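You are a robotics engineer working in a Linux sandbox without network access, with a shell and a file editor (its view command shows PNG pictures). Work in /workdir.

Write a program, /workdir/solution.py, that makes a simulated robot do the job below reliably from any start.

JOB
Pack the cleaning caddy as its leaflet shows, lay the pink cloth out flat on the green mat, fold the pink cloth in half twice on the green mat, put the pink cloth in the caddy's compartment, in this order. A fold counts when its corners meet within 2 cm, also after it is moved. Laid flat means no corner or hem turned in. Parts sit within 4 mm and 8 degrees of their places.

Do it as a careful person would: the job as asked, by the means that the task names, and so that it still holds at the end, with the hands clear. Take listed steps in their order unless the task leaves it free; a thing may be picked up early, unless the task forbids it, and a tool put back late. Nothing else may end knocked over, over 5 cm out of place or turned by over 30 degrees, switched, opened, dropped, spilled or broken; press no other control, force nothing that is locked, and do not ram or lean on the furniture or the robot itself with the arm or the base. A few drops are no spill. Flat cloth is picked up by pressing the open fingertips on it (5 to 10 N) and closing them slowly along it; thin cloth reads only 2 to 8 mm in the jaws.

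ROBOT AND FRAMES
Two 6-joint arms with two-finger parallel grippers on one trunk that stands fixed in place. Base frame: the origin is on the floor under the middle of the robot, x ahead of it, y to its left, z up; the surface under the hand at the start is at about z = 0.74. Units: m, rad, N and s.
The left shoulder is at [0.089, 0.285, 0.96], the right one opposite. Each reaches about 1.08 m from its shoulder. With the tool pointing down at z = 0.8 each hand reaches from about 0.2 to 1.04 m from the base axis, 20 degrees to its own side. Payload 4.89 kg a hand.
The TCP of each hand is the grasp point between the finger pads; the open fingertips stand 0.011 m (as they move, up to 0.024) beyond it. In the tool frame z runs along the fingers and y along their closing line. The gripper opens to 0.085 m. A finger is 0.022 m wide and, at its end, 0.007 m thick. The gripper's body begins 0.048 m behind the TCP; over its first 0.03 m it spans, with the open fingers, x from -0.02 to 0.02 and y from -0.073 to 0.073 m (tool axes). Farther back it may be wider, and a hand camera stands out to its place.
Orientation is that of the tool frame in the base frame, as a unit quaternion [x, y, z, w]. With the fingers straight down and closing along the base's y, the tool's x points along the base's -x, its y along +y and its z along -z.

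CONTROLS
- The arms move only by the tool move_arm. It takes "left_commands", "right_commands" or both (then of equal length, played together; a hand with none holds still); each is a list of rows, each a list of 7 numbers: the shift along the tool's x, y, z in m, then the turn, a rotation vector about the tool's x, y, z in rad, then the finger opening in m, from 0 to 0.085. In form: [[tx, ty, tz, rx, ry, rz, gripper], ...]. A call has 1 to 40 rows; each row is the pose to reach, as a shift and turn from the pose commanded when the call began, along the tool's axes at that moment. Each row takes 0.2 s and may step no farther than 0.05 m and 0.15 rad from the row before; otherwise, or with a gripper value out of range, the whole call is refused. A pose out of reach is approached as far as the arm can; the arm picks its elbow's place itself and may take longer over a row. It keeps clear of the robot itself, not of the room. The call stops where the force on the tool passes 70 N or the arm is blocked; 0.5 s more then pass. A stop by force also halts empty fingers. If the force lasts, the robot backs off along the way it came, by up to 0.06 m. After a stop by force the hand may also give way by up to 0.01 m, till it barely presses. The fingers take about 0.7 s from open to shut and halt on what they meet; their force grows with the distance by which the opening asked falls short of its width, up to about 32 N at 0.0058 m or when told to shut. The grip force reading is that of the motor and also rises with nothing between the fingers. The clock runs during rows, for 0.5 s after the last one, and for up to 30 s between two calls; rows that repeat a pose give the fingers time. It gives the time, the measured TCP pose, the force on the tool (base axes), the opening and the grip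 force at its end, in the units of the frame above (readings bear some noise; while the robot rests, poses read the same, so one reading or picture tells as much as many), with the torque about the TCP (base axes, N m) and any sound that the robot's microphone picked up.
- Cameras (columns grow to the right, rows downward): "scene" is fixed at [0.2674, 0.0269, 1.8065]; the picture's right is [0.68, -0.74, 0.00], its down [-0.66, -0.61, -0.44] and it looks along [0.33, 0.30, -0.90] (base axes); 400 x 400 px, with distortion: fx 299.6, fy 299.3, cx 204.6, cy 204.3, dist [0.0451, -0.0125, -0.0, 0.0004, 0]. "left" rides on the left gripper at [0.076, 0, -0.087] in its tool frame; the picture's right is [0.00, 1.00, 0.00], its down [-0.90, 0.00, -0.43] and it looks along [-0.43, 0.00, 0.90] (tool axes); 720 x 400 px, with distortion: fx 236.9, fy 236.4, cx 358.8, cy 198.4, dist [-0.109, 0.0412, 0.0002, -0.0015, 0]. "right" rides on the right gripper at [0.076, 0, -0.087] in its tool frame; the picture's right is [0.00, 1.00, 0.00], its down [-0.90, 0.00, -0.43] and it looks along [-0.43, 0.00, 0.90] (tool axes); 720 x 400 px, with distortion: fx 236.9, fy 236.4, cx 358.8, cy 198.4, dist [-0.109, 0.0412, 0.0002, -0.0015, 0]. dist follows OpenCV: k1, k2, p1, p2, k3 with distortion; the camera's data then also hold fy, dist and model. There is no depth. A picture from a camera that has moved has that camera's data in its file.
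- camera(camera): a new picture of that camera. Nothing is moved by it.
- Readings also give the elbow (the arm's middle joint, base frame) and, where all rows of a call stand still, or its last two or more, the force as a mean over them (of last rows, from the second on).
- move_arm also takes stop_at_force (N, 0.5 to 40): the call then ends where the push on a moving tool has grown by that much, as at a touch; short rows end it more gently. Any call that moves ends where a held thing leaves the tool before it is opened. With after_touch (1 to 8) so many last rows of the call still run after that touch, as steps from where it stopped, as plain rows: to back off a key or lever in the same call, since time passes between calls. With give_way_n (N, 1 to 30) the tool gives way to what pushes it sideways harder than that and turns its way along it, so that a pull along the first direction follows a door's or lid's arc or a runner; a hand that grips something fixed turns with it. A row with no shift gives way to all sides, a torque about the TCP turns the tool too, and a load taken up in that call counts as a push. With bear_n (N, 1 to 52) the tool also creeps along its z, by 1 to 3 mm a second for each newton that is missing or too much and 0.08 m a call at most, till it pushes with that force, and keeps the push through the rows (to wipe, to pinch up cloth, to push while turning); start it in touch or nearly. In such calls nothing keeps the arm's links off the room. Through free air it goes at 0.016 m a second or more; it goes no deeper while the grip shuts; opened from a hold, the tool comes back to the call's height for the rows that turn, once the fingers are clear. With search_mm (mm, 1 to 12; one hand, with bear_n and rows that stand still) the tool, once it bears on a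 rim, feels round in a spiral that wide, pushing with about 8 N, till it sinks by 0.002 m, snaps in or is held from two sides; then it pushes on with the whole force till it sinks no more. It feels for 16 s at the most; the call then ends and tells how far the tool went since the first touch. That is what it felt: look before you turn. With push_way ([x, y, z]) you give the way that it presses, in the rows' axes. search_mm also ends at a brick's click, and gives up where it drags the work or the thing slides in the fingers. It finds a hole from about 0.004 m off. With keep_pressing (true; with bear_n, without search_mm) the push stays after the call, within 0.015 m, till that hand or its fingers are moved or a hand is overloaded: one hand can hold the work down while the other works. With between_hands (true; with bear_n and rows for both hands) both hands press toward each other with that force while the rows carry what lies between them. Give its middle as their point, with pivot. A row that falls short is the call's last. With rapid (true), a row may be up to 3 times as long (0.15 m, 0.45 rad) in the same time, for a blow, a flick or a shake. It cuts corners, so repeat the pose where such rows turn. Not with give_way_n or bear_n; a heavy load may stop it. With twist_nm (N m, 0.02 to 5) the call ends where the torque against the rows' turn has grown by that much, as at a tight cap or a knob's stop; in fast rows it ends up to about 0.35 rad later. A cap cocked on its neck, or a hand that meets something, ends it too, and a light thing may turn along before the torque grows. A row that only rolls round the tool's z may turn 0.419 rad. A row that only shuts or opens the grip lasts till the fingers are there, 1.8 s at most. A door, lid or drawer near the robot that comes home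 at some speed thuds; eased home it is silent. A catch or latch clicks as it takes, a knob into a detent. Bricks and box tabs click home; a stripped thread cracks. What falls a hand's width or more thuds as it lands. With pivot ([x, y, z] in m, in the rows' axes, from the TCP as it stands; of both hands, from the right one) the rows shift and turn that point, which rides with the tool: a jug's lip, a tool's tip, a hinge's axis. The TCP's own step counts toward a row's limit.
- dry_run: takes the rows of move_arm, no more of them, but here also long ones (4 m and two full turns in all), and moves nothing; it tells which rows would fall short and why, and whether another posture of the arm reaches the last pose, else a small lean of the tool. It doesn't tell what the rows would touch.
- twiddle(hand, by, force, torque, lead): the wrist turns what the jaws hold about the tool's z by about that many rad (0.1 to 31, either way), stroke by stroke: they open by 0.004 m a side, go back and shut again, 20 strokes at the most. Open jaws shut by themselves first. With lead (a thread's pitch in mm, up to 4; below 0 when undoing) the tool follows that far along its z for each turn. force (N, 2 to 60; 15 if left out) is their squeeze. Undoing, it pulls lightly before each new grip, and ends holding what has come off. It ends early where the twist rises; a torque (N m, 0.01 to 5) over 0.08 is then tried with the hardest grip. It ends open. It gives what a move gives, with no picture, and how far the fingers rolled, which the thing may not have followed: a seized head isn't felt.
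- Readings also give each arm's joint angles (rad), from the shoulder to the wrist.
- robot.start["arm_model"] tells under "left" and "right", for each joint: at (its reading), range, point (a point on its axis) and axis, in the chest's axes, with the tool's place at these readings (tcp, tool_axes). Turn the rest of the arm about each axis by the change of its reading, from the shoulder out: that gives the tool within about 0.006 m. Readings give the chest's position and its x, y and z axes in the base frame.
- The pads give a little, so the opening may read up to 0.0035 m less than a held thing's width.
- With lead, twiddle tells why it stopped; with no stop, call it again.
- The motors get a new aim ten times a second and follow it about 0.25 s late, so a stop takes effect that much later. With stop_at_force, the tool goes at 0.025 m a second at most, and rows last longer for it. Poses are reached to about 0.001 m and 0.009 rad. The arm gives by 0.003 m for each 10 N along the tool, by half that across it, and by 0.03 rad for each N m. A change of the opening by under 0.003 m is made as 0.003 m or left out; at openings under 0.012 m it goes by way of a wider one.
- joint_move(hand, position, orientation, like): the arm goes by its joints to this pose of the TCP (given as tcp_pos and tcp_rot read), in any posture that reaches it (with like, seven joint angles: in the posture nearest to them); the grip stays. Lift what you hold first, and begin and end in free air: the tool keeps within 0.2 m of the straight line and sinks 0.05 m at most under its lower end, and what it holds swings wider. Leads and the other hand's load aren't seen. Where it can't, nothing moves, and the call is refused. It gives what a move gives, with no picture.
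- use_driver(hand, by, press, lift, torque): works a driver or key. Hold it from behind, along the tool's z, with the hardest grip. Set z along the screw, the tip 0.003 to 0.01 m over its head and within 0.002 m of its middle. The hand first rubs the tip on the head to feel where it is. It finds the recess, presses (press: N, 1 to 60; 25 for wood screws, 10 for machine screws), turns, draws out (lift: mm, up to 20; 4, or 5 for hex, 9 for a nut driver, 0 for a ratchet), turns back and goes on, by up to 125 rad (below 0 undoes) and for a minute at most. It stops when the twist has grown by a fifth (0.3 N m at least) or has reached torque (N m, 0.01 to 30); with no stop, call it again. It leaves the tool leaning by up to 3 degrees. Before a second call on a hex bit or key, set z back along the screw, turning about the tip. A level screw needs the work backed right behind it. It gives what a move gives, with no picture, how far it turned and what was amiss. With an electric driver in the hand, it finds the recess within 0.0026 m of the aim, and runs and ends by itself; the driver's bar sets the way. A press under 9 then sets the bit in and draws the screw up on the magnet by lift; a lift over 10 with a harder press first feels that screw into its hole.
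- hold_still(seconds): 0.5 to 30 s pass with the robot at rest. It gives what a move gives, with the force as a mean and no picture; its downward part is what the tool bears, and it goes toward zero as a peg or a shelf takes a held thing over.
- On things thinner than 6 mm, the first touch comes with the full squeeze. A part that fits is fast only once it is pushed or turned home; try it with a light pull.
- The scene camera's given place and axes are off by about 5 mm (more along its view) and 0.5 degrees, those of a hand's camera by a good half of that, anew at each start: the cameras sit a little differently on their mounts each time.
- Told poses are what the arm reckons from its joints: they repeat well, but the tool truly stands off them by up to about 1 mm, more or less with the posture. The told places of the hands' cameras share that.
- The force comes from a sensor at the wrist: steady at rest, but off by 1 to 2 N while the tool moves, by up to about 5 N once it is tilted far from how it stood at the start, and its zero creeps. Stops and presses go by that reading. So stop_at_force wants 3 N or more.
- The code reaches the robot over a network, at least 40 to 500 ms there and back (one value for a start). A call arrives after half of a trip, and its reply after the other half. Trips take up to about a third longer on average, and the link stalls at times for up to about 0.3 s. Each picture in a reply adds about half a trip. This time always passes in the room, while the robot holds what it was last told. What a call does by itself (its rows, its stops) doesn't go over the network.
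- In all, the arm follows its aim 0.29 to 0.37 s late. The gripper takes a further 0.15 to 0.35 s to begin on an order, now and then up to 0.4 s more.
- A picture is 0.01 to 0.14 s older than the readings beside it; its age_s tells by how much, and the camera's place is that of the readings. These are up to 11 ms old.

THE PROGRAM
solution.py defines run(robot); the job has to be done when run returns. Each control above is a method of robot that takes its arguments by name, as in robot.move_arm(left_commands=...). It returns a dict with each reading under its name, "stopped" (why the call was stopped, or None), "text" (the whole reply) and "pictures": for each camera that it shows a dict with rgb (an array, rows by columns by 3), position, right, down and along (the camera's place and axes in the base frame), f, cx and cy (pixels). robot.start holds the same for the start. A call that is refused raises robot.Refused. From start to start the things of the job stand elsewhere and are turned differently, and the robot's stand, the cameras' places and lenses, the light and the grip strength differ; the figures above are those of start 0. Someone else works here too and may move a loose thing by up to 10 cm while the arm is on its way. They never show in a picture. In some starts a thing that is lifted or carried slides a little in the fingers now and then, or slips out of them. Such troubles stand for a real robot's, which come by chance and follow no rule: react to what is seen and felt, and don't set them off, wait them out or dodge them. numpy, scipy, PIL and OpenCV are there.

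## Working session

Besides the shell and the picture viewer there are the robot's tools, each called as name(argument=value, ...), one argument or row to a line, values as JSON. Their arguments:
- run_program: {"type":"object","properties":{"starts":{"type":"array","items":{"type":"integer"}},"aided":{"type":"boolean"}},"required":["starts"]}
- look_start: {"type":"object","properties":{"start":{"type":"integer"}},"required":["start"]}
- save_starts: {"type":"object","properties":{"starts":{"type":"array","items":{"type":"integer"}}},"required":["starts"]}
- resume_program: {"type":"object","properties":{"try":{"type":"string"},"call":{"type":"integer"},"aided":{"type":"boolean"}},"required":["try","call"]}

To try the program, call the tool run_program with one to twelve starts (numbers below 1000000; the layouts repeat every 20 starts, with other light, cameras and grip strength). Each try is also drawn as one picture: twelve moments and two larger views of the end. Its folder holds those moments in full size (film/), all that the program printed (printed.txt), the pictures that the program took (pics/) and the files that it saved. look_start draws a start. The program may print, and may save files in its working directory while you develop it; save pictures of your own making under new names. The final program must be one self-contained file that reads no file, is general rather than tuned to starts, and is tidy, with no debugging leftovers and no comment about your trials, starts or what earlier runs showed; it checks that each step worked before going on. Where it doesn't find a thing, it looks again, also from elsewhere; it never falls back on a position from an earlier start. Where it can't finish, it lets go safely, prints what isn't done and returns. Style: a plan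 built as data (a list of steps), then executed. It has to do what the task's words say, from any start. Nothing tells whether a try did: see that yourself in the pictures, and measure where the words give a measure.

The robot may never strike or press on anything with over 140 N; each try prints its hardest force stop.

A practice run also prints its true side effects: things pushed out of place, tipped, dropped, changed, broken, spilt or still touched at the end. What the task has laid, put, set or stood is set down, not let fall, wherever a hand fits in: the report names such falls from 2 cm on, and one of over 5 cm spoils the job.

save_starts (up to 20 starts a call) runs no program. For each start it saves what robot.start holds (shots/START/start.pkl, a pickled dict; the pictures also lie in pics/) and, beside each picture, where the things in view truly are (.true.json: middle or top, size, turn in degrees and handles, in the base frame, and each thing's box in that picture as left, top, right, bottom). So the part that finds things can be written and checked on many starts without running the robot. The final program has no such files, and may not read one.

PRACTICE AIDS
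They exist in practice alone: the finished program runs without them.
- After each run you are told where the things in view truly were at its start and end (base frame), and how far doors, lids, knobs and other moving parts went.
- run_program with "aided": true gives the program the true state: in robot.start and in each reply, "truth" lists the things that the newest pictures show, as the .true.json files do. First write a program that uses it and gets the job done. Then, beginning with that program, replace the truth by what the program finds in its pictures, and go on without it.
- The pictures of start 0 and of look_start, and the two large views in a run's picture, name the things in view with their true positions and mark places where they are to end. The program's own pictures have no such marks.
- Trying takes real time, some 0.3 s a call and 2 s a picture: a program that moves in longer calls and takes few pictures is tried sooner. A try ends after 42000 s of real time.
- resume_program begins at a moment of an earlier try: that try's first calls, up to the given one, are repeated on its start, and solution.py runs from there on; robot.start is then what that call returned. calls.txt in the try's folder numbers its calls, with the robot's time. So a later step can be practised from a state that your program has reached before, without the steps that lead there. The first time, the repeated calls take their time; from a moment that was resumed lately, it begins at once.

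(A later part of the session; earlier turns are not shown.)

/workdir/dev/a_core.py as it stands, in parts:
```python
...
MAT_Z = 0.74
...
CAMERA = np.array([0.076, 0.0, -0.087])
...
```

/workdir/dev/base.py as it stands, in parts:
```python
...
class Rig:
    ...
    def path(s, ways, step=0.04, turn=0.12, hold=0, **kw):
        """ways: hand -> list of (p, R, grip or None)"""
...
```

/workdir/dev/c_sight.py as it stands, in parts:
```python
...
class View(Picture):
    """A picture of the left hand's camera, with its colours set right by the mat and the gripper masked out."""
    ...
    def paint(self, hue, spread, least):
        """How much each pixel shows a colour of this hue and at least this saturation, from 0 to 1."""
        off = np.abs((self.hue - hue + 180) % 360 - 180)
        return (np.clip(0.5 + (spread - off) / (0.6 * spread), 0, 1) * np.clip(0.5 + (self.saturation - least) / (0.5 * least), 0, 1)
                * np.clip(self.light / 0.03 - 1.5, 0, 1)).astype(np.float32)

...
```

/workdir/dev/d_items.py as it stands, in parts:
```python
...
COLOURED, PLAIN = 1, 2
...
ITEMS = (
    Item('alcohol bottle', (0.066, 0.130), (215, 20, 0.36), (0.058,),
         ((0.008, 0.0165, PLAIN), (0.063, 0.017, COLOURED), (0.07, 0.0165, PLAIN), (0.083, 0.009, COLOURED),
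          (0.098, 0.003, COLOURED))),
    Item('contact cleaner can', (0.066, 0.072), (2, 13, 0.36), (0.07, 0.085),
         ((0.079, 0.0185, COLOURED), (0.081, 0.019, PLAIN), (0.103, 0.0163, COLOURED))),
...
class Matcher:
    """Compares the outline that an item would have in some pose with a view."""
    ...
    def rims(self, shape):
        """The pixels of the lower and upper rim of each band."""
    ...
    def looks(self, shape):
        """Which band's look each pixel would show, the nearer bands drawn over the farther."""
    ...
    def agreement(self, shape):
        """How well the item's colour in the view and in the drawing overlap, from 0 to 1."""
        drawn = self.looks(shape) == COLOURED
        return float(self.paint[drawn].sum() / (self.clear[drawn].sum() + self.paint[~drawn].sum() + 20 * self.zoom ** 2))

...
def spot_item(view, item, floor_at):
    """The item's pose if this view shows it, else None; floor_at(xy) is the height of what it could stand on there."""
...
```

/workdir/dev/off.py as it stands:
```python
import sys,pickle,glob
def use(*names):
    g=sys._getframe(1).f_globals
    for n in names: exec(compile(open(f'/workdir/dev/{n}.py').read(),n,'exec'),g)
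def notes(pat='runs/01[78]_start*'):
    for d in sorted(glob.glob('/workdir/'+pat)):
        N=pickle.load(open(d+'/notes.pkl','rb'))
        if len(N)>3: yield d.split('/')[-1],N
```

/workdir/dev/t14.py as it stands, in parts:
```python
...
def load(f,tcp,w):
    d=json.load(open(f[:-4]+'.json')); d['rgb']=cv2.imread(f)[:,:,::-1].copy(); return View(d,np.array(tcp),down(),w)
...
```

```bash
cd /workdir; cat dev/i_cloth.py; cat dev/brief.sh dev/snaps.py dev/zoom.py dev/t15.py
```

```text
# ---------------------------------------------------------------- handling the cloth

Spot = namedtuple('Spot', 'xy yaw inward opening')
Release = namedtuple('Release', 'xy belief')


class Zone:
    """The free part of the mat, in which the cloth is worked."""

    def __init__(self, front, back, right, left):
        self.front, self.back, self.right, self.left = front, back, right, left
        self.middle = np.array([front + back, right + left]) / 2


def tip_pose(rig, hand, tip, turn, opening=0.0):
    """The way point that has the fingertips at `tip`, with the tool leaned outward as far as the reach needs."""
    out = unit(at(tip[:2] - rig.arms[hand].points[0, :2], 0))
    turns = Rot.from_rotvec(np.arange(0, 0.9, 0.06)[:, None] * np.cross(out, UP)) * turn
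    positions = tip - turns.apply(UP) * tip_reach(opening)
    best = int(np.argmax(rig.arms[hand].solve(positions + 0.008 * out, turns)[1]))
    return positions[best], turns[best], opening


def tip_of(rig, hand):
    return rig.position(hand) + rig.turn(hand).apply(UP) * tip_reach(rig.width(hand))


def leeway(bench, ways):
    """The least gap, to the room or between the arms, along these ways; negative if they leave the reach."""
    rig = bench.rig
    count = len(next(iter(ways.values())))
    poses = rig.trace({hand: ways.get(hand, [(rig.position(hand), None, None)] * count) for hand in HANDS}, step=0.06, spin=0.25)
    balls, gaps = [], []
    for hand, way in poses.items():
        centres, radii, reached = body_balls(rig, hand, np.array([p for p, _, _ in way[1:]]),
                                             Rot.concatenate([r for _, r, _ in way[1:]]), 0.04)
        balls.append((centres, radii))
        gaps.append(np.where(reached, bench.room.clearance(centres, radii) + 0.008, -1.0).min())
    (left, left_radii), (right, right_radii) = balls
    return min(*gaps, (np.linalg.norm(left[:, :, None] - right[:, None], axis=-1) - left_radii[:, None] - right_radii).min())


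def aside(bench, hand):
    """Where a hand waits, out of the other's way and view."""
    zone = bench.zone
    return at((zone.front - 0.02, zone.middle[1] + SIDE[hand] * 0.31), 1.06), down(), OPEN


def see_cloth(bench, above=None, height=0.3, z=MAT_Z + 0.003):
    """The cloth's whole outline: from straight `above` a point if one is given, else from over the zone."""
    rig, zone = bench.rig, bench.zone
    overall = np.array([zone.front + 0.11, zone.middle[1]])
    eyes = [] if above is None else [(above, height, -0.15)]
    eyes += [(overall + shift, 0.46, 0.0) for shift in ((0, 0), (-0.08, 0), (0.1, 0), (0, 0.22), (0, -0.15))]
    for xy, rise, pitch in eyes:
        turn = down(0, pitch)
        tcp = at(xy, MAT_Z + rise) - turn.apply(CAMERA)
        way = tip_pose(rig, 'left', tcp + turn.apply(UP) * tip_reach(OPEN), turn, OPEN)
        level = {hand: (at(rig.position(hand), max(rig.position(hand)[2], 0.9)), None, None) for hand in HANDS}
        rig.follow({'left': [level['left'], way], 'right': [level['right'], aside(bench, 'right')]})
        bench.view = bench.look()
        outline = spot_cloth(bench.view, z)
        record(bench, outline)
        if outline and outline.whole:
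            return outline
    raise Trouble('the cloth is not to be seen whole')


def pinch_ways(bench, spots):
    """Way points down to just over the cloth; a hand that has no spot goes aside."""
    return {hand: [(at(spots[hand].xy, MAT_Z + rise + tip_reach(spots[hand].opening)), down(spots[hand].yaw), spots[hand].opening)
                   for rise in (0.11, 0.03, 0.007)] if hand in spots else [aside(bench, hand)] * 3 for hand in HANDS}


def holding(rig, hands):
    return [hand for hand in hands if 0.0012 < rig.width(hand) < 0.025]


def pinch(bench, spots):
    """Pinches the cloth up at these spots; a hand that comes up empty tries again a little farther in."""
    rig, empty = bench.rig, dict(spots)
    stopped = rig.follow(pinch_ways(bench, spots))
    for attempt in range(4):
        if stopped:
            break
        show(bench, 'down')
        rig.send({hand: [[0, 0, 0, 0, 0, 0, opening] for opening in [spot.opening] * 2 + list(np.linspace(spot.opening, 0.012, 4)) + [0, 0]]
                  for hand, spot in empty.items()}, bear_n=7)
        note_pinch(bench, empty, attempt)
        empty = {hand: spot._replace(xy=spot.xy + spot.inward, opening=spot.opening + 0.005)
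                 for hand, spot in empty.items() if not holding(rig, [hand])}
        if not empty:
            return
        rig.follow({hand: [(rig.position(hand) + 0.025 * UP, None, None)] for hand in empty})
        stopped = rig.follow({hand: pinch_ways(bench, empty)[hand][1:] for hand in empty}, rest=2)
    let_go(rig, list(spots))
    raise Trouble('the fingers have missed the cloth')


def let_go(rig, hands, opening=0.04):
    rig.fingers(hands, [opening])
    rig.follow({hand: [(rig.position(hand) - 0.07 * rig.turn(hand).apply(UP), None, None)] for hand in hands})


def laying_way(rig, hand, end, way, yaw, length, drag, lean=0.0):
    """Way points that lay a cloth, hanging `length` below the fingertips, out behind them as they go along `way` to `end`."""
    stations = ((length + drag + 0.015, length + 0.025, 0), (length + drag - 0.01, length - 0.005, 0),
                (length + drag - 0.07, length - 0.04, 0), (0, 0.014 if lean else 0.007, lean))
    axis = np.cross(UP, at(way, 0))
    return [tip_pose(rig, hand, at(end - back * way, MAT_Z + rise), Rot.from_rotvec(tilt * axis) * down(yaw))
            for back, rise, tilt in stations]


def set_down(bench, hands):
    """Lowers what the hands still hold of the cloth onto the middle of the zone and lets go."""
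    rig = bench.rig
    hands = holding(rig, hands)
    if len(hands) == 1:
        rig.follow({OTHER[hands[0]]: [aside(bench, OTHER[hands[0]])]})
    if hands:
        ways = {}
        for hand in hands:
            xy, turn = bench.zone.middle + [0, SIDE[hand] * 0.1], down(yaw_of(rig.turn(hand)))
            ways[hand] = [tip_pose(rig, hand, at(xy, z), turn) for z in (max(tip_of(rig, hand)[2], MAT_Z + 0.15), MAT_Z + 0.025)]
        rig.follow(ways)
        let_go(rig, hands)


def carry(bench, ways, **options):
    """Moves the hands that hold the cloth; if it slips from one, what is left is set down."""
    stopped = bench.rig.follow(ways, **options)
    if len(holding(bench.rig, ways)) < len(ways) or (stopped and 'stop_at_force' not in options):
        set_down(bench, ways)
        raise Trouble('the cloth has slipped from the fingers')


def spot_at(tip, flip):
    """Where and how to pinch the cloth at a tip of its outline."""
    depth = np.interp(np.degrees(tip.angle), [100, 140], [TRIAL['depth'], 0.02])
    return Spot(tip.xy - depth * tip.out, wrap(angle_of(tip.out) + flip), -0.005 * tip.out, TRIAL['opening'])


def wrist_allows(hand, *yaws):
    return all(-2.9 < SIDE[hand] * yaw < 2.45 for yaw in yaws)


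def plan_trail(bench, tip):
    """How one hand can lift the cloth by this tip and trail it out across the zone, or None."""
    rig, zone, plans = bench.rig, bench.zone, []
    for hand, flip in itertools.product(HANDS, (0, np.pi)):
        spot = spot_at(tip, flip)
        end = np.array([zone.front + 0.27, (zone.left - 0.055) if hand == 'left' else (zone.right + 0.06)])
        way = unit([0.2, SIDE[hand] * 0.38])
        yaw = wrap(angle_of(way) + flip)
        if wrist_allows(hand, spot.yaw, yaw):
            ways = pinch_ways(bench, {hand: spot})
            lay = laying_way(rig, hand, end, way, yaw, 0.38, 0.03)
            lift = [tip_pose(rig, hand, at(spot.xy + share * (zone.middle - spot.xy), MAT_Z + rise), down(spot.yaw + share * (yaw - spot.yaw)))
                    for share, rise in ((0, 0.05), (0.9, 0.37))] + lay[:1]
            gap = leeway(bench, {hand: ways[hand] + lift + lay[1:], OTHER[hand]: ways[OTHER[hand]] * 3})
            if gap > 0:
                plans.append((min(gap, 0.01) - 0.002 * (abs(spot.yaw) + abs(yaw - spot.yaw)), {hand: spot}, lift, lay[1:], end))
    return max(plans, key=lambda plan: plan[0])[1:] if plans else None


def trail(bench, spots, lift, lay, end):
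    """Lets the cloth hang from one hand and lays it out. Returns where it was let go."""
    hand, = spots
    pinch(bench, spots)
    carry(bench, {hand: lift}, step=0.04, rest=5)
    note_hang(bench, spots)
    carry(bench, {hand: lay}, step=0.03)
    show(bench, 'laid')
    let_go(bench.rig, [hand])
    return {hand: end}


def plan_spread(bench, outline, first, second):
    """How both hands can lift the cloth by these two tips and turn it to face the robot, or None."""
    rig, zone, plans = bench.rig, bench.zone, []
    for tips in (dict(zip(HANDS, pair)) for pair in ((first, second), (second, first))):
        places = {hand: spot_at(tips[hand], 0).xy for hand in HANDS}
        chord, middle = places['left'] - places['right'], (places['left'] + places['right']) / 2
        swing, span = wrap(np.pi / 2 - angle_of(chord)), max(np.linalg.norm(chord) - 0.03, 0.17)
        way = np.sign(cross2(chord, outline.middle - middle))
        if abs(swing) > 2.2:
            continue
        for flips in itertools.product((0, np.pi), repeat=2):
            spots = {hand: spot_at(tips[hand], flip) for hand, flip in zip(HANDS, flips)}
            yaws = {hand: spots[hand].yaw + swing + wrap(SIDE[hand] * (2 - way) * np.pi / 4 - angle_of(tips[hand].out) - swing)
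                    for hand in HANDS}
            if not all(wrist_allows(hand, spots[hand].yaw, yaws[hand]) for hand in HANDS):
                continue
            ways, lift = pinch_ways(bench, spots), {hand: [] for hand in HANDS}
            for hand, (share, rise) in itertools.product(HANDS, ((0, 0.05), (0.25, 0.15), (0.6, 0.26), (1, 0.33))):
                xy = (middle + share * (zone.middle - [0.05, 0] - middle)
                      + SIDE[hand] * heading(angle_of(chord) + share * swing) * (span + (0.02 if not share else 0)) / 2)
                lift[hand].append(tip_pose(rig, hand, at(xy, MAT_Z + rise), down(spots[hand].yaw + share * (yaws[hand] - spots[hand].yaw))))
            gap = leeway(bench, {hand: ways[hand] + lift[hand] for hand in HANDS})
            if gap > 0:
                effort = abs(swing) + 0.5 * sum(abs(spots[hand].yaw) + abs(yaws[hand]) for hand in HANDS) - 1.5 * way
                plans.append((min(gap, 0.01) - 0.002 * effort, spots, lift, yaws, way))
    return max(plans, key=lambda plan: plan[0])[1:] if plans else None


def spread(bench, spots, lift, yaws, way):
    """Holds the cloth up taut between both hands, shakes it out and lays it down. Returns where it was let go."""
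    rig, zone = bench.rig, bench.zone
    pinch(bench, spots)
    carry(bench, lift, step=0.04)
    carry(bench, {hand: [(np.array([x, zone.middle[1] + SIDE[hand] * 0.2, z]), None, None)]
                  for hand in HANDS for x, _, z in [rig.position(hand)]}, step=0.0025, stop_at_force=4)
    half = np.linalg.norm(tip_of(rig, 'left') - tip_of(rig, 'right')) / 2 - 0.004
    log('   span %.3f way %d' % (2 * half + 0.008, way))
    eased = {hand: np.array([x, zone.middle[1] + SIDE[hand] * half, z]) for hand in HANDS for x, _, z in [rig.position(hand)]}
    note_hang(bench, spots)
    carry(bench, {hand: [(eased[hand] + [shift, 0, 0], None, None) for shift in (0, 0.07, -0.07, -0.07, 0.07, 0.07, -0.07, -0.07, 0)]
                  for hand in HANDS}, step=0.149, rapid=True)
    ends = {hand: zone.middle + [way * 0.13, SIDE[hand] * half] for hand in HANDS}
    lay = {hand: laying_way(rig, hand, ends[hand], np.array([way, 0]), yaws[hand], 0.275, 0.025) for hand in HANDS}
    carry(bench, {hand: lay[hand][:1] for hand in HANDS}, step=0.03, rest=6)
    note_hang(bench, spots)
    carry(bench, {hand: lay[hand][1:] for hand in HANDS}, step=0.03)
    show(bench, 'laid')
    if TRIAL['press']:
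        rig.follow({hand: [(rig.position(hand) - 0.0055 * UP, None, None)] for hand in HANDS})
        rig.fingers(HANDS, [0.012, 0.02, 0.03])
    let_go(rig, HANDS)
    return ends


def lies_flat(outline):
    corners, stray = outline.frame()
    sides = np.linalg.norm(corners - np.roll(corners, 1, 0), axis=1)
    log('   flat? sides', sides.round(3), 'stray %.3f area %.3f' % (stray, outline.area / CLOTH ** 2))
    return stray < 0.012 and np.abs(sides - CLOTH).max() < 0.015


def bell(value, middle, width):
    return np.exp(-((value - middle) / width) ** 2)


def corner_beliefs(tips, releases):
    """How surely each tip is one of the cloth's own corners, lying open: by its angle, and by how the cloth last hung."""
    places, angles = np.array([tip.xy for tip in tips]), np.degrees([tip.angle for tip in tips])
    beliefs = 0.55 * bell(angles, 88, 20)
    if not releases:
        return beliefs
    offsets = places - releases[0].xy
    drops = np.linalg.norm(offsets, axis=1) if len(releases) == 1 else np.abs(cross2(unit(releases[1].xy - releases[0].xy), offsets))
    full = 0.37 if len(releases) == 1 else 0.265
    hung = np.interp(drops / full, [0.65, 0.9], [0, 1]) * np.interp(drops.max() - drops, [0.025, 0.06], [1, 0])
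    beliefs += hung * (0.95 * bell(angles, 88, 45) - beliefs)
    for release in releases:
        near = np.linalg.norm(places - release.xy, axis=1) < 0.05
        trust = max(release.belief * (0.95 if drops.max() > 0.88 * full else 0.6), 0.9 * (drops.max() > 0.335))
        beliefs[near] = trust * bell(angles[near], 82, 45)
    return beliefs


def spread_worth(outline, first, second, belief, other_belief):
    """The chance of a gain from lifting the cloth by a believed corner and a second point of the outline."""
    chord = second.xy - first.xy
    span = np.linalg.norm(chord)
    longest = outline.line[np.argmax(np.linalg.norm(outline.line - first.xy, axis=1))] - first.xy
    diagonal = unit(longest) if np.linalg.norm(longest) > 0.34 else -first.out
    slants = np.degrees(np.arccos(np.clip([unit(chord) @ diagonal, unit(chord) @ second.out], -1, 1)))
    along_hem = np.interp(slants, [5, 20, 70, 90], [0, 1, 1, 0])
    neighbour = other_belief * along_hem[1] * np.interp(span, [0.2, 0.275, 0.305, 0.325], [0.3, 1, 1, 0])
    elsewhere = np.interp(span, [0.19, 0.27, 0.32, 0.35], [0.3, 0.5, 0.5, 0]) * np.interp(np.degrees(second.angle), [130, 175], [1, 0.85])
    return belief * along_hem[0] * (neighbour + (1 - other_belief) * elsewhere) * (span > 0.19)


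def next_move(bench, outline, releases, afresh):
    """The most promising move that the arms can make: its routine, its plan and the belief in each hand's tip."""
    tips = outline.tips()
    beliefs = corner_beliefs(tips, releases)
    anchor = releases[0].xy if len(releases) == 1 else outline.middle
    remoteness = np.array([np.linalg.norm(tip.xy - anchor) for tip in tips])
    choices = [(0.2 + 0.1 * beliefs[i] - 0.4 * (remoteness.max() - remoteness[i]) - 0.02 * tip.angle, (i,)) for i, tip in enumerate(tips)]
    if not afresh:
        choices += [(spread_worth(outline, tips[i], tips[j], beliefs[i], beliefs[j]), (i, j)) for i, j in itertools.permutations(range(len(tips)), 2)]
    for worth, taken in sorted(choices, reverse=True):
        chosen = [tips[i] for i in taken]
        plan = plan_trail(bench, *chosen) if len(taken) == 1 else plan_spread(bench, outline, *chosen)
        if plan:
            note_choice(bench, tips, beliefs, taken, worth)
            held = {hand: beliefs[min(taken, key=lambda i: np.linalg.norm(tips[i].xy - spot.xy))] for hand, spot in plan[0].items()}
            return (trail if len(taken) == 1 else spread), plan, held
    raise Trouble('no part of the cloth is within reach')


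def find_zone(bench):
    """Measures the free stretch of mat beside the caddy."""
    front, left = bench.corner[0], bench.caddy.place([[-0.1, -0.165], [0.1, -0.165]])[:, 1].min()
    bench.zone = Zone(front, front + 0.36, left - 0.46, left)
    see_cloth(bench)
    bench.zone = Zone(front, front + 0.36, min(free_width(bench.view, front, left), left - 0.4), left)
    log('zone', vars(bench.zone))


def lay_flat(bench):
    """Lifts and lays the cloth till it lies flat: what hangs lowest is a corner, and two neighbouring corners open it."""
    releases, spreads = [], 0
    for _ in range(ROUNDS):
        new_trial()
        outline = see_cloth(bench)
        if lies_flat(outline):
            return
        second_view(bench)
        doubled = len(releases) == 2 and np.linalg.norm(releases[0].xy - releases[1].xy) > 0.34 and outline.area < 0.55 * CLOTH ** 2
        routine, plan, held = next_move(bench, outline, releases, doubled or spreads >= (3 if outline.area < 0.55 * CLOTH ** 2 else 6))
        spreads = spreads + 1 if routine is spread else 0
        try:
            releases = [Release(xy, held[hand]) for hand, xy in routine(bench, *plan).items()]
        except Trouble as trouble:
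            log('TROUBLE', trouble)
            releases = []
    raise Trouble('the cloth does not come to lie flat')
#!/bin/bash
for d in "$@"; do echo "=== $d"; sed -n '/== lay_flat/,$p' $d/log.txt | grep -E 'TRIAL|PINCH|HANG|span|TROUBLE|left the tool' | sed -E 's/#[0-9]+ t=[0-9.]+ //; s/[lr]\[[^]]*\] F\[[^]]*\] //g; s/; the commanded.*//; s/ +TRIAL .*press.: (.).*/\n p\1/; s/ +PINCH (.)[a-z]* try (.) open 0.0(..) depth 0.0(..) w 0.00(..) corner (.) ([0-9]+)mm/ \1\2:o\3d\4w\5c\6@\7/; s/ +HANG/ H/; s/the cloth has slipped from the fingers/SLIP/; s/, /,/g; s/the held thing left the tool/LEFT/' | tr '\n' '~' | sed 's/~~/\n/g; s/~/ /g' | cut -c1-330; echo; done
import sys,glob,cv2,numpy as np
# usage: snaps.py size maxcols dir...
size=int(sys.argv[1]); mc=int(sys.argv[2]); rows=[]
for d in sys.argv[3:]:
    ims=[cv2.resize(cv2.imread(f),(size,size),interpolation=cv2.INTER_AREA) for f in sorted(glob.glob(d+'/**/snap_*.jpg',recursive=True))[1:]]
    for im in ims: cv2.putText(im,d.split('/')[-1][-8:],(4,size-6),0,0.45,(255,255,255),1)
    rows+=[ims[i:i+mc] for i in range(0,len(ims),mc)]
n=max(map(len,rows))
cv2.imwrite('/workdir/my/a.png',np.vstack([np.hstack(r+[np.zeros((size,size,3),np.uint8)]*(n-len(r))) for r in rows]))
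import pickle,numpy as np,cv2,sys
# usage: zoom.py cols run:k ...
cols=int(sys.argv[1]); ims=[]
for a in sys.argv[2:]:
    d,ks=a.split(':'); R=pickle.load(open('/workdir/runs/'+d+'/cloth.pkl','rb'))
    for k in ks.split(','):
        r=R[int(k)]; im=cv2.rotate(np.asarray(r['pic']['rgb'])[:,:,::-1],cv2.ROTATE_180)[170:400,245:475]
        im=cv2.resize(im,None,fx=2.1,fy=2.1,interpolation=cv2.INTER_CUBIC); cv2.putText(im,'%s #%d'%(d[-3:],r['n']),(5,20),0,0.6,(0,255,255),2); ims.append(im)
while len(ims)%cols: ims.append(ims[0]*0)
cv2.imwrite('/workdir/my/a.png',np.vstack([np.hstack(ims[i:i+cols]) for i in range(0,len(ims),cols)]))
import sys,os; sys.path.insert(0,'/workdir/dev'); os.chdir('/tmp')
from off import *
use('a_core','b_room','c_sight','d_items','f_bench','g_pack','h_outline','i_cloth','j_fold','z_debug')
R=pickle.load(open('/workdir/runs/020_start104/cloth.pkl','rb'))
class Fake:
    def __init__(s):
        s.start={'arm_model':MODEL,'chest position':[0,0,0.96],'chest axes':np.eye(3),'left_tcp_pos':[0.6434,0.0815,1.1126],'left_tcp_rot':[0,1,0,0],'right_tcp_pos':[0.4369,-0.229,1.06],'right_tcp_rot':[0,1,0,0],'left_grip_width':0.085,'right_grip_width':0.085}; s.n=0; s.truth={}
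    def move_arm(s,**kw):
        r=dict(s.start); r['stopped']=None
        for h in HANDS:
            if h+'_commands' in kw:
                rows=np.array(kw[h+'_commands']); assert len(rows)<=40
                d=np.diff(np.r_[np.zeros((1,3)),rows[:,:3]],axis=0); assert np.linalg.norm(d,axis=1).max()<=(0.15 if kw.get('rapid') else 0.05)
                Rr=Rot.from_quat(r[h+'_tcp_rot']); r[h+'_tcp_pos']=np.array(r[h+'_tcp_pos'])+Rr.apply(rows[-1,:3]); r[h+'_tcp_rot']=(Rr*Rot.from_rotvec(rows[-1,3:6])).as_quat(); r[h+'_grip_width']=max(rows[-1,6],0.003 if RNG.random()<0.7 or rows[0,6]==0 else 0)
        s.start=r; return r
rel={2:[Release(np.array([0.7256,0.2607]),0.55)],3:[Release(np.array([0.767,0.2086]),0.2),Release(np.array([0.767,-0.047]),0.5)],4:[Release(np.array([0.5075,0.2016]),0.3),Release(np.array([0.5075,-0.042]),0.9)],8:[Release(np.array([0.728,-0.088]),0.55)]}
for k,r in enumerate(R):
    rig=Rig(Fake()); bench=Bench(rig); bench.corner = np.array([0.457, 0.677]); bench.room = Room(0.698, 0.85); bench.room.things['caddy'] = Caddy((0.711, 0.485), 0)
    for item in ITEMS: bench.room.things[item.name] = bench.seat_of(item)
    z=r['zone']; bench.zone=Zone(z['front'],z['back'],-0.158,z['left']); rig.robot.truth={'pink cloth':r['truth']}
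    bench.view=View(r['pic'],r['tcp'],Rot.from_quat(r['quat']),r['width']); o=spot_cloth(bench.view); record(bench,o)
    t=time.time(); routine,plan,held=next_move(bench,o,rel.get(k,[]),False); print(k,routine.__name__,held,round(time.time()-t,1))
    try: routine(bench,*plan)
    except Trouble as e: print(e)
```

```bash
cd /workdir; cat dev/off.py; ls runs/021_start208 runs/021_start208/pics | head -40; head -30 runs/021_start208/log.txt; grep -n "swab" -A22 runs/021_start204/log.txt | head -60; ls shots
```

```text
import sys,pickle,glob
def use(*names):
    g=sys._getframe(1).f_globals
    for n in names: exec(compile(open(f'/workdir/dev/{n}.py').read(),n,'exec'),g)
def notes(pat='runs/01[78]_start*'):
    for d in sorted(glob.glob('/workdir/'+pat)):
        N=pickle.load(open(d+'/notes.pkl','rb'))
        if len(N)>3: yield d.split('/')[-1],N
runs/021_start208:
calls.txt
cloth.pkl
film
film.png
log.txt
pics
printed.txt
snap_01.jpg
snap_02.jpg
solution.py

runs/021_start208/pics:
000_left.json
000_left.png
000_right.json
000_right.png
000_scene.json
000_scene.png
002_left.json
002_left.png
005_left.json
005_left.png
007_left.json
007_left.png
010_left.json
010_left.png
012_left.json
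012_left.png
016_left.json
016_left.png
019_left.json
019_left.png
021_left.json
021_left.png
024_left.json
024_left.png
VARIANT 3
#1 t=2.3 l[0.4198, 0.3199, 1.0995] F[0.3, 0.6, 0.7] w0.0851 r[0.45, -0.2999, 1.0502] F[-0.2, -0.4, 0.1] w0.0851  (4s)
#2 pic left
#3 t=5.8 l[0.6126, 0.3962, 1.1004] F[0.2, -0.2, 0.3] w0.0851  (5s)
#4 pic left
#5 t=10.1 l[0.7639, 0.4826, 0.9008] F[1.0, 0.6, 0.6] w0.0851  (6s)
#6 pic left
#7 t=15.6 l[0.7428, 0.502, 0.9009] F[1.4, -1.1, -1.4] w0.0851  (8s)
#8 pic left
#9 t=19.6 l[0.683, 0.4833, 0.9192] F[0.1, -0.2, 0.2] w0.0851  (5s)
#10 pic left
#11 t=25.6 l[0.711, 0.4688, 0.9198] F[-0.4, 0.7, -0.1] w0.0851  (8s)
#12 t=28.7 l[0.7232, 0.4624, 0.92] F[-0.3, 0.7, 0.7] w0.0851  (5s)
#13 pic left
== pack alcohol bottle
TROUBLE no room to grip the alcohol bottle
== pack alcohol bottle
TROUBLE no room to grip the alcohol bottle
== pack alcohol bottle
TROUBLE no room to grip the alcohol bottle
== pack contact cleaner can
TROUBLE no room to grip the contact cleaner can
== pack contact cleaner can
TROUBLE no room to grip the contact cleaner can
== pack contact cleaner can
TROUBLE no room to grip the contact cleaner can
== pack swab tube
TROUBLE no room to grip the swab tube
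== pack swab tube
TROUBLE no room to grip the swab tube
51:== pack swab tube
52-#46 t=95.6 l[0.5515, 0.5057, 0.8818] F[-0.2, -0.6, -0.1] w0.0468  (11s)
53-#47 pic left
54-#48 t=97.1 l[0.5535, 0.5066, 0.8665] F[-0.8, -0.1, 0.2] w0.0468  (2s)
55-#49 t=99.8 l[0.5531, 0.5059, 0.8228] F[-0.4, -0.1, 0.4] w0.0468 stop_at_force=8  (4s)
56-#50 pic left
57-#51 t=101.5 l[0.5522, 0.5067, 0.8818] F[-0.3, 0.6, 0.2] w0.0468  (2s)
58-#52 t=103.8 l[0.5535, 0.506, 0.8817] F[-0.3, -0.1, 0.1] w0.0468  (3s)
59-#53 pic left
60-#54 t=105.3 l[0.5529, 0.507, 0.8663] F[-0.6, -0.2, 0.3] w0.0468  (2s)
61-#55 t=107.9 l[0.5522, 0.5061, 0.8224] F[-0.4, -0.2, 0.3] w0.0468 stop_at_force=8  (4s)
62-#56 pic left
63-#57 t=109.6 l[0.5536, 0.5072, 0.8819] F[-0.2, -0.8, -0.3] w0.0468  (2s)
64-#58 t=111.8 l[0.5537, 0.5067, 0.8826] F[-0.4, -1.0, 0.2] w0.0468  (3s)
65-#59 pic left
66-#60 t=113.3 l[0.5521, 0.5062, 0.8663] F[-0.4, -0.5, 1.2] w0.0468  (2s)
67-#61 t=115.9 l[0.5523, 0.5058, 0.8226] F[-0.8, -0.1, 0.6] w0.0468 stop_at_force=8  (4s)
68-#62 pic left
69-#63 t=117.6 l[0.5523, 0.5067, 0.8819] F[-0.5, -0.1, -0.3] w0.0468  (2s)
70-#64 t=120.0 l[0.5537, 0.5062, 0.882] F[-0.6, 0.1, 0.0] w0.0468  (4s)
71-#65 pic left
72-#66 t=121.5 l[0.5524, 0.5062, 0.8665] F[-0.6, -0.5, -0.2] w0.0468  (2s)
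73-#67 t=124.1 l[0.5535, 0.5057, 0.8227] F[-0.8, -0.3, 0.3] w0.0468 stop_at_force=8  (4s)
--
82:TROUBLE could not get the fingers round the swab tube
83:== pack swab tube
84-#76 t=136.2 l[0.5528, 0.5069, 0.8814] F[0.0, 0.1, -0.1] w0.0468  (4s)
85-#77 pic left
86-#78 t=137.6 l[0.5532, 0.5052, 0.8671] F[-0.6, -0.3, 0.5] w0.0468  (2s)
87-#79 t=140.4 l[0.5523, 0.5056, 0.8231] F[-0.3, -0.6, 0.1] w0.0468 stop_at_force=8  (4s)
88-#80 pic left
89-#81 t=142.1 l[0.5529, 0.5068, 0.8812] F[-0.6, 0.3, -0.1] w0.0468  (3s)
90-#82 t=144.3 l[0.5523, 0.5058, 0.8823] F[0.1, 0.3, -0.2] w0.0468  (3s)
91-#83 pic left
92-#84 t=145.9 l[0.553, 0.5066, 0.8669] F[0.4, 0.5, 0.1] w0.0468  (3s)
93-#85 t=148.5 l[0.5528, 0.5061, 0.8227] F[0.0, -0.7, 0.5] w0.0468 stop_at_force=8  (5s)
94-#86 pic left
95-#87 t=150.2 l[0.5527, 0.5058, 0.8815] F[-0.1, 0.0, 0.4] w0.0468  (3s)
96-#88 t=152.5 l[0.5518, 0.5065, 0.8815] F[0.1, -0.2, 0.1] w0.0468  (3s)
97-#89 pic left
98-#90 t=154.0 l[0.5538, 0.5062, 0.8664] F[-0.6, 0.3, 0.4] w0.0468  (2s)
99-#91 t=156.6 l[0.5524, 0.5057, 0.8232] F[-0.2, -0.6, 0.4] w0.0468 stop_at_force=8  (4s)
100-#92 pic left
101-#93 t=158.3 l[0.5525, 0.5056, 0.8812] F[-0.9, 0.0, -0.5] w0.0468  (3s)
102-#94 t=160.2 l[0.5529, 0.5065, 0.8821] F[-0.9, -0.3, -0.1] w0.0468  (3s)
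103-#95 pic left
104-#96 t=161.7 l[0.5525, 0.5058, 0.8672] F[-0.1, 0.2, -0.4] w0.0468  (2s)
105-#97 t=164.3 l[0.5524, 0.5059, 0.8219] F[0.1, -0.2, 0.0] w0.0468 stop_at_force=8  (4s)
--
114:TROUBLE could not get the fingers round the swab tube
115:== pack swab tube
116-#106 t=176.3 l[0.5527, 0.5068, 0.8819] F[0.1, -0.2, 1.1] w0.0468  (3s)
117-#107 pic left
118-#108 t=177.9 l[0.5528, 0.5057, 0.8667] F[-0.2, -0.2, 0.4] w0.0468  (2s)
119-#109 t=180.5 l[0.5527, 0.5054, 0.823] F[0.0, -0.6, 0.7] w0.0468 stop_at_force=8  (4s)
120-#110 pic left
121-#111 t=182.4 l[0.5526, 0.5067, 0.8817] F[0.4, -0.8, -0.2] w0.0468  (3s)
122-#112 t=184.4 l[0.5535, 0.5061, 0.8816] F[0.0, -0.2, -0.3] w0.0468  (3s)
123-#113 pic left
124-#114 t=185.8 l[0.5519, 0.5059, 0.8669] F[-0.7, 0.4, -0.3] w0.0468  (2s)
0
1
10
11
12
13
14
15
16
17
18
19
2
3
4
5
6
7
8
9
```

```bash
cd /workdir; python3 dev/snaps.py 190 9 runs/021_start200 runs/021_start202 runs/021_start203 runs/021_start205 runs/021_start206 runs/021_start209 runs/021_start210 runs/021_start211
```

```text
(no output)
```

View /workdir/my/a.png

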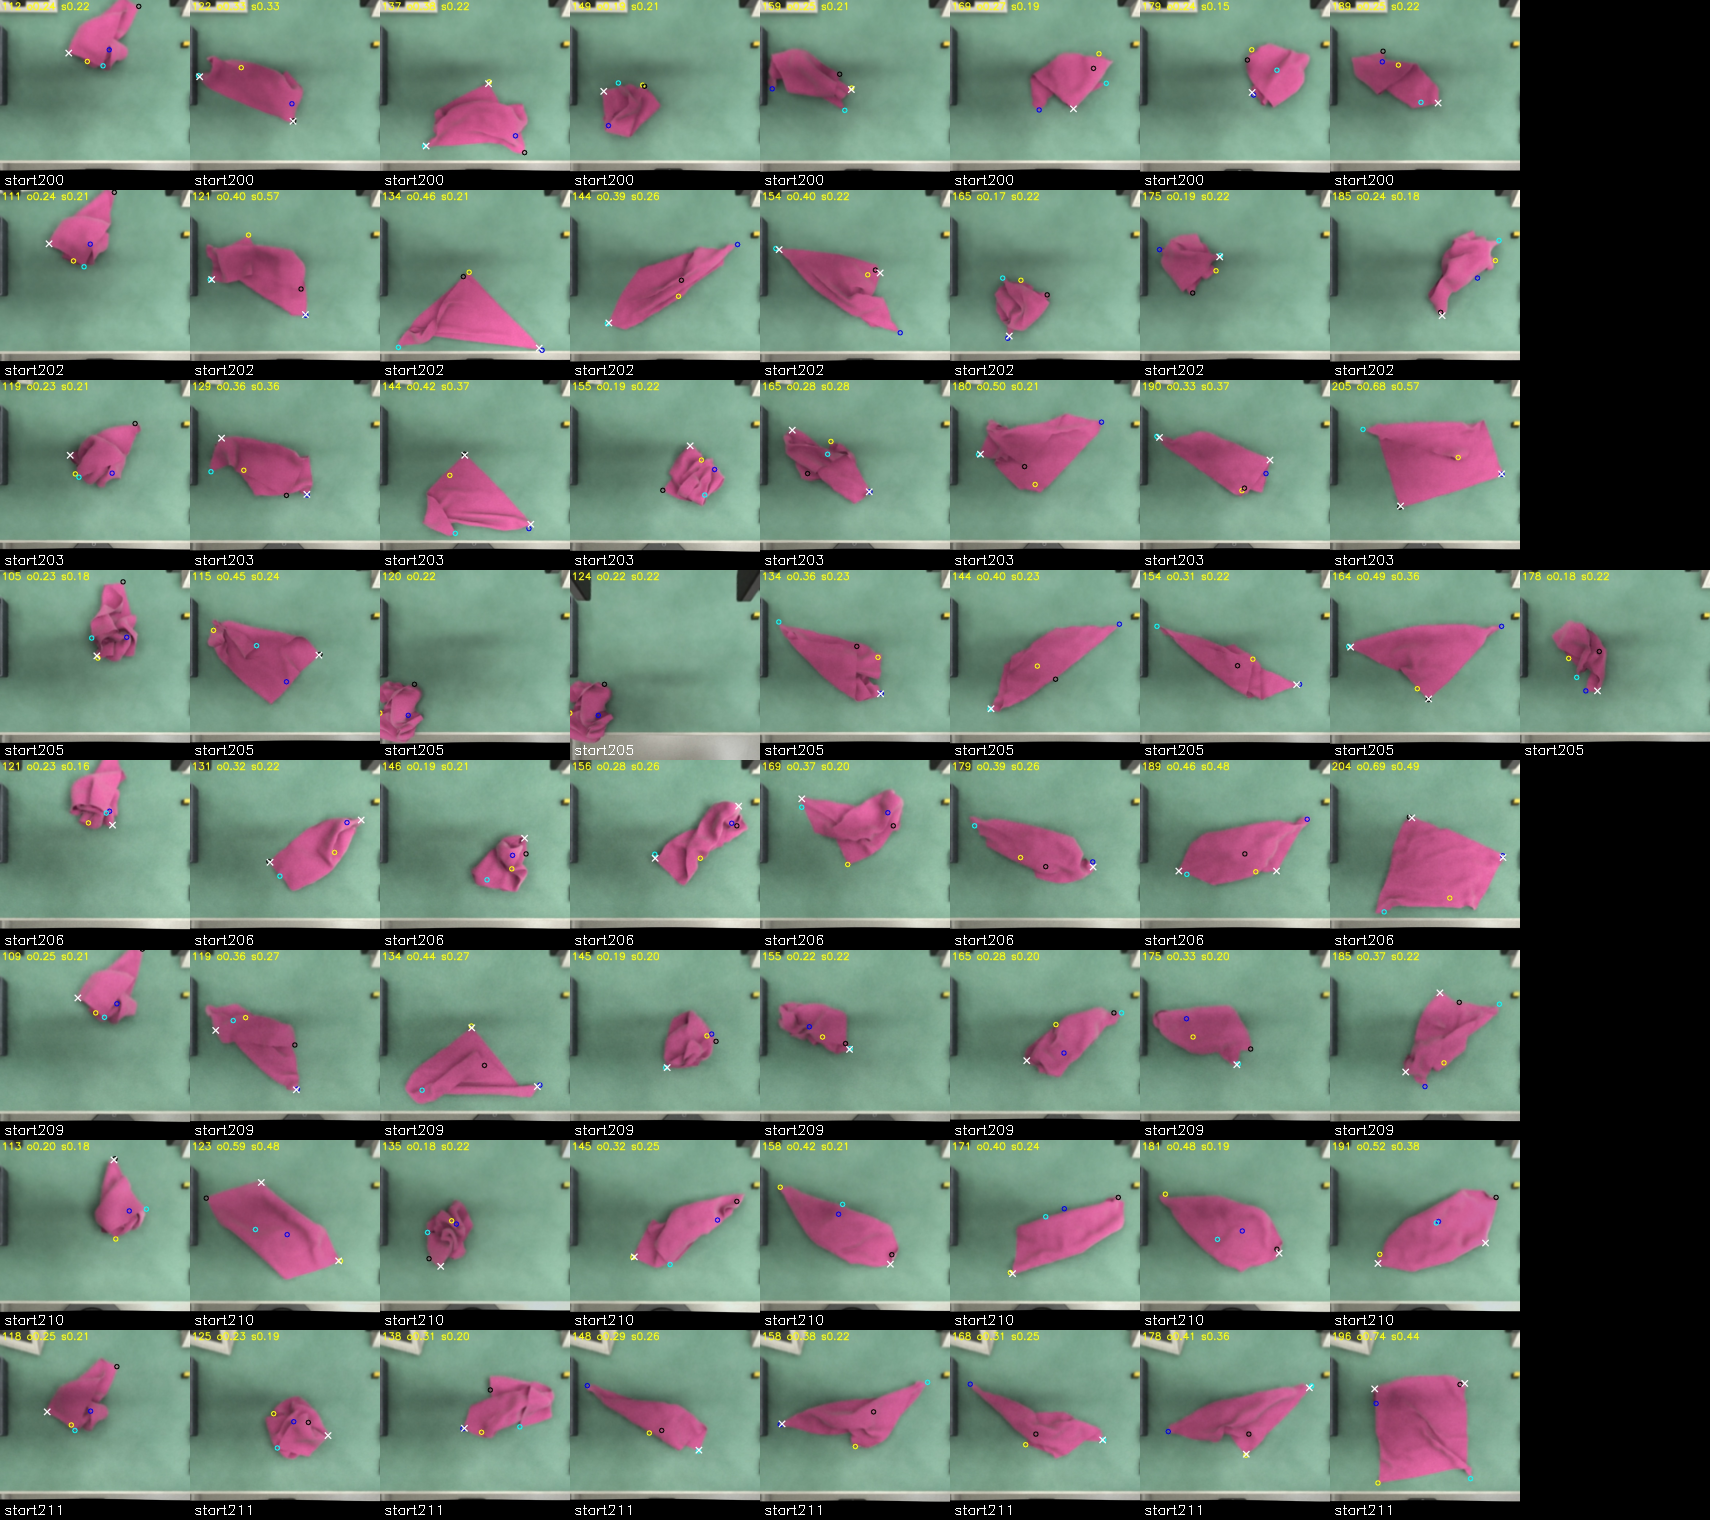

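```bash
cd /workdir; cat dev/mont.py; python3 - <<'E'
import cv2,numpy as np,json
a=cv2.imread('runs/021_start208/pics/002_left.png'); b=cv2.imread('runs/021_start204/pics/050_left.png') if cv2.imread('runs/021_start204/pics/050_left.png') is not None else None
import glob; print(sorted(glob.glob('runs/021_start204/pics/*.png'))[12:26])
for s in (0,8):
    t=json.load(open(glob.glob('shots/%d/pics/*scene.true.json'%s)[0])); t=t if isinstance(t,list) else t.get('things',t)
    for x in t: print({k:x[k] for k in x if k in('name','middle','top','size','turn','own_corners')})
E
```

```text
import sys,glob,cv2,numpy as np,os
# usage: mont.py rundir [cols] [scale] [first] [last] [filter]
d=sys.argv[1]; cols=int(sys.argv[2]) if len(sys.argv)>2 else 3; sc=float(sys.argv[3]) if len(sys.argv)>3 else 0.9
fs=sorted(f for f in glob.glob(d+'/pics/*.png') if not os.path.basename(f).startswith('000'))
if len(sys.argv)>6: fs=[f for f in fs if sys.argv[6] in os.path.basename(f)]
if len(sys.argv)>5: fs=fs[int(sys.argv[4]):int(sys.argv[5]) or None]
ims=[]
for f in fs:
    im=cv2.imread(f)
    if 'scene' not in f: im=cv2.rotate(im,cv2.ROTATE_180)
    t=np.zeros((400,720,3),np.uint8); t[:,:im.shape[1]]=im
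    cv2.putText(t,os.path.basename(f),(5,390),0,0.7,(0,255,255),2); ims.append(t)
while len(ims)%cols: ims.append(np.zeros_like(ims[0]))
cv2.imwrite('/workdir/my/a.png',cv2.resize(np.vstack([np.hstack(ims[i:i+cols]) for i in range(0,len(ims),cols)]),None,fx=sc,fy=sc,interpolation=cv2.INTER_AREA))
['runs/021_start204/pics/031_left.png', 'runs/021_start204/pics/039_left.png', 'runs/021_start204/pics/042_left.png', 'runs/021_start204/pics/046_left.png', 'runs/021_start204/pics/051_left.png', 'runs/021_start204/pics/057_left.png', 'runs/021_start204/pics/060_left.png', 'runs/021_start204/pics/063_left.png', 'runs/021_start204/pics/067_left.png', 'runs/021_start204/pics/071_left.png', 'runs/021_start204/pics/074_left.png', 'runs/021_start204/pics/078_left.png', 'runs/021_start204/pics/081_left.png', 'runs/021_start204/pics/085_left.png']
{'name': 'alcohol bottle', 'size': [0.034, 0.034, 0.098]}
{'name': 'contact cleaner can', 'size': [0.038, 0.038, 0.104]}
{'name': 'swab tube', 'size': [0.032, 0.032, 0.09]}
{'name': 'flux pen', 'size': [0.017, 0.017, 0.118]}
{'name': 'grease pot', 'size': [0.044, 0.044, 0.05]}
{'name': 'solder tube', 'size': [0.023, 0.023, 0.086]}
{'name': 'pink cloth', 'own_corners': [[0.758, -0.008, 0.741], [0.719, 0.051, 0.759], [0.707, 0.01, 0.761], [0.876, -0.089, 0.741]]}
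{'name': "caddy's compartment", 'top': [0.71, 0.373, 0.745], 'size': [0.198, 0.198]}
{'name': 'direction contact pad', 'size': [0.038, 0.046, 0.004]}
{'name': 'cleaning caddy', 'size': [0.33, 0.206, 0.03]}
{'name': 'menu key', 'size': [0.015, 0.01, 0.014]}
{'name': 'direction key', 'size': [0.03, 0.03, 0.015]}
{'name': 'front shell', 'size': [0.168, 0.058, 0.023]}
{'name': 'button contact pad', 'size': [0.038, 0.046, 0.004]}
{'name': 'menu key', 'size': [0.015, 0.01, 0.014]}
{'name': 'alcohol bottle', 'size': [0.034, 0.034, 0.098]}
{'name': 'contact cleaner can', 'size': [0.038, 0.038, 0.104]}
{'name': 'swab tube', 'size': [0.032, 0.032, 0.09]}
{'name': 'flux pen', 'size': [0.017, 0.017, 0.118]}
{'name': 'grease pot', 'size': [0.044, 0.044, 0.05]}
{'name': 'solder tube', 'size': [0.023, 0.023, 0.086]}
{'name': 'pink cloth', 'own_corners': [[0.77, 0.103, 0.741], [0.706, 0.165, 0.767], [0.747, 0.08, 0.788], [0.889, 0.091, 0.743]]}
{'name': 'green mat', 'top': [0.848, 0.038, 0.74], 'size': [1.295, 0.69]}
{'name': "caddy's compartment", 'top': [0.76, 0.423, 0.745], 'size': [0.198, 0.198]}
{'name': 'direction contact pad', 'size': [0.038, 0.046, 0.004]}
{'name': 'cleaning caddy', 'size': [0.33, 0.206, 0.03]}
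{'name': 'front shell', 'size': [0.168, 0.058, 0.023]}
{'name': 'button contact pad', 'size': [0.038, 0.046, 0.004]}
{'name': 'direction key', 'size': [0.03, 0.03, 0.015]}
{'name': 'menu key', 'size': [0.015, 0.01, 0.014]}
{'name': 'menu key', 'size': [0.015, 0.01, 0.014]}[ WARN:0@0.031] global loadsave.cpp:275 findDecoder imread_('runs/021_start204/pics/050_left.png'): can't open/read file: check file path/integrity
```

```bash
cd /workdir; python3 - <<'E'
import cv2,numpy as np
r=lambda f: cv2.rotate(cv2.imread(f),cv2.ROTATE_180)
ims=[r('runs/021_start208/pics/002_left.png'),r('runs/021_start204/pics/057_left.png'),r('runs/021_start204/pics/060_left.png')]
import glob
ims.append(r(sorted(glob.glob('runs/021_start211/pics/*left.png'))[-2]))
top=np.vstack([np.hstack(ims[:2]),np.hstack(ims[2:])])
s=np.hstack([cv2.resize(cv2.imread('shots/%d/pics/000_scene.png'%k),(480,480)) for k in (0,8,13)])
cv2.imwrite('my/a.png',np.vstack([top,s]))
E
```

```text
(no output)
```

View /workdir/my/a.png

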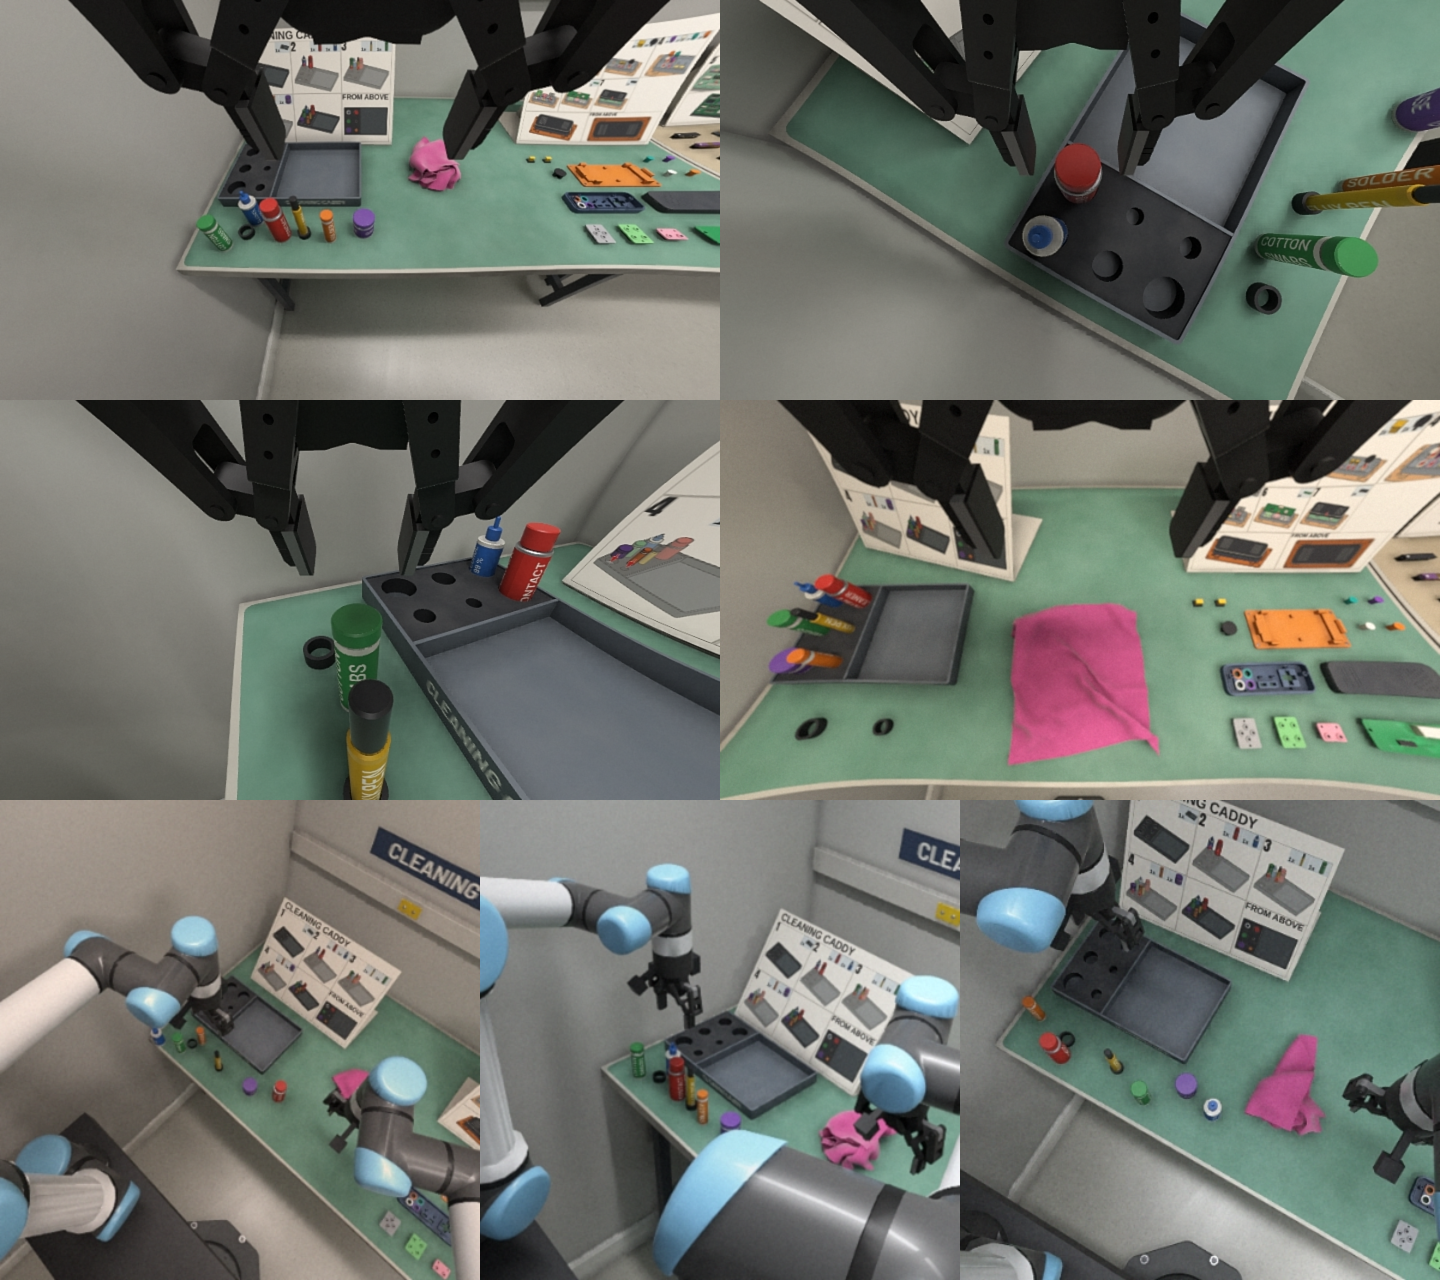

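```bash
cd /workdir; cat > dev/t17.py <<'E'
import sys,json; sys.path.insert(0,'/workdir/dev')
from off import *
use('a_core','b_room','c_sight','d_items')
from PIL import Image
def load(f,tcp,w,mat=None):
    d=json.load(open(f+'.json')); d['rgb']=np.array(Image.open(f+'.png').convert('RGB'))
    ax=np.array([d['right'],d['down'],d['along']]).T; own=np.array([[0,1,0],[-0.9,0,-0.43],[-0.43,0,0.9]]).T
    turn=Rot.from_matrix(ax@np.linalg.inv(own)); return View(d,np.array(d['position'])-turn.apply(CAMERA),turn,w,mat)
it=ITEMS[2]
v0=load('runs/021_start204/pics/060_left',None,0.0468); sh=spot_item(v0,it,lambda xy:MAT_Z); print(sh.foot,v0.mat_rgb)
v=load('runs/021_start204/pics/063_left',None,0.0468,v0.mat_rgb); m=Matcher(v,it,sh); print(m.agreement(sh),v.mat_rgb)
dr=m.looks(sh)==COLOURED; print(dr.sum(),m.paint[dr].sum(),m.clear[dr].sum(),m.paint[~dr].sum())
im=np.hstack([v.rgb[:,:,::-1],cv2.cvtColor((255*v.paint(*it.paint)*(0.4+0.6*v.clear)).astype(np.uint8),cv2.COLOR_GRAY2BGR)])
for r in m.rims(sh): cv2.polylines(im,[cv2.convexHull(r.astype(np.int32))],True,(0,255,255),1)
cv2.imwrite('my/a.png',cv2.rotate(im,cv2.ROTATE_180))
E
python3 dev/t17.py
```

```text
[0.55129588 0.50819559 0.74      ] [ 88.25171 118.12824 101.58291]
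0.05481879413127899 [ 90.112    120.37816  103.727455]
7585 426.3302 7454.8125 302.26862
```

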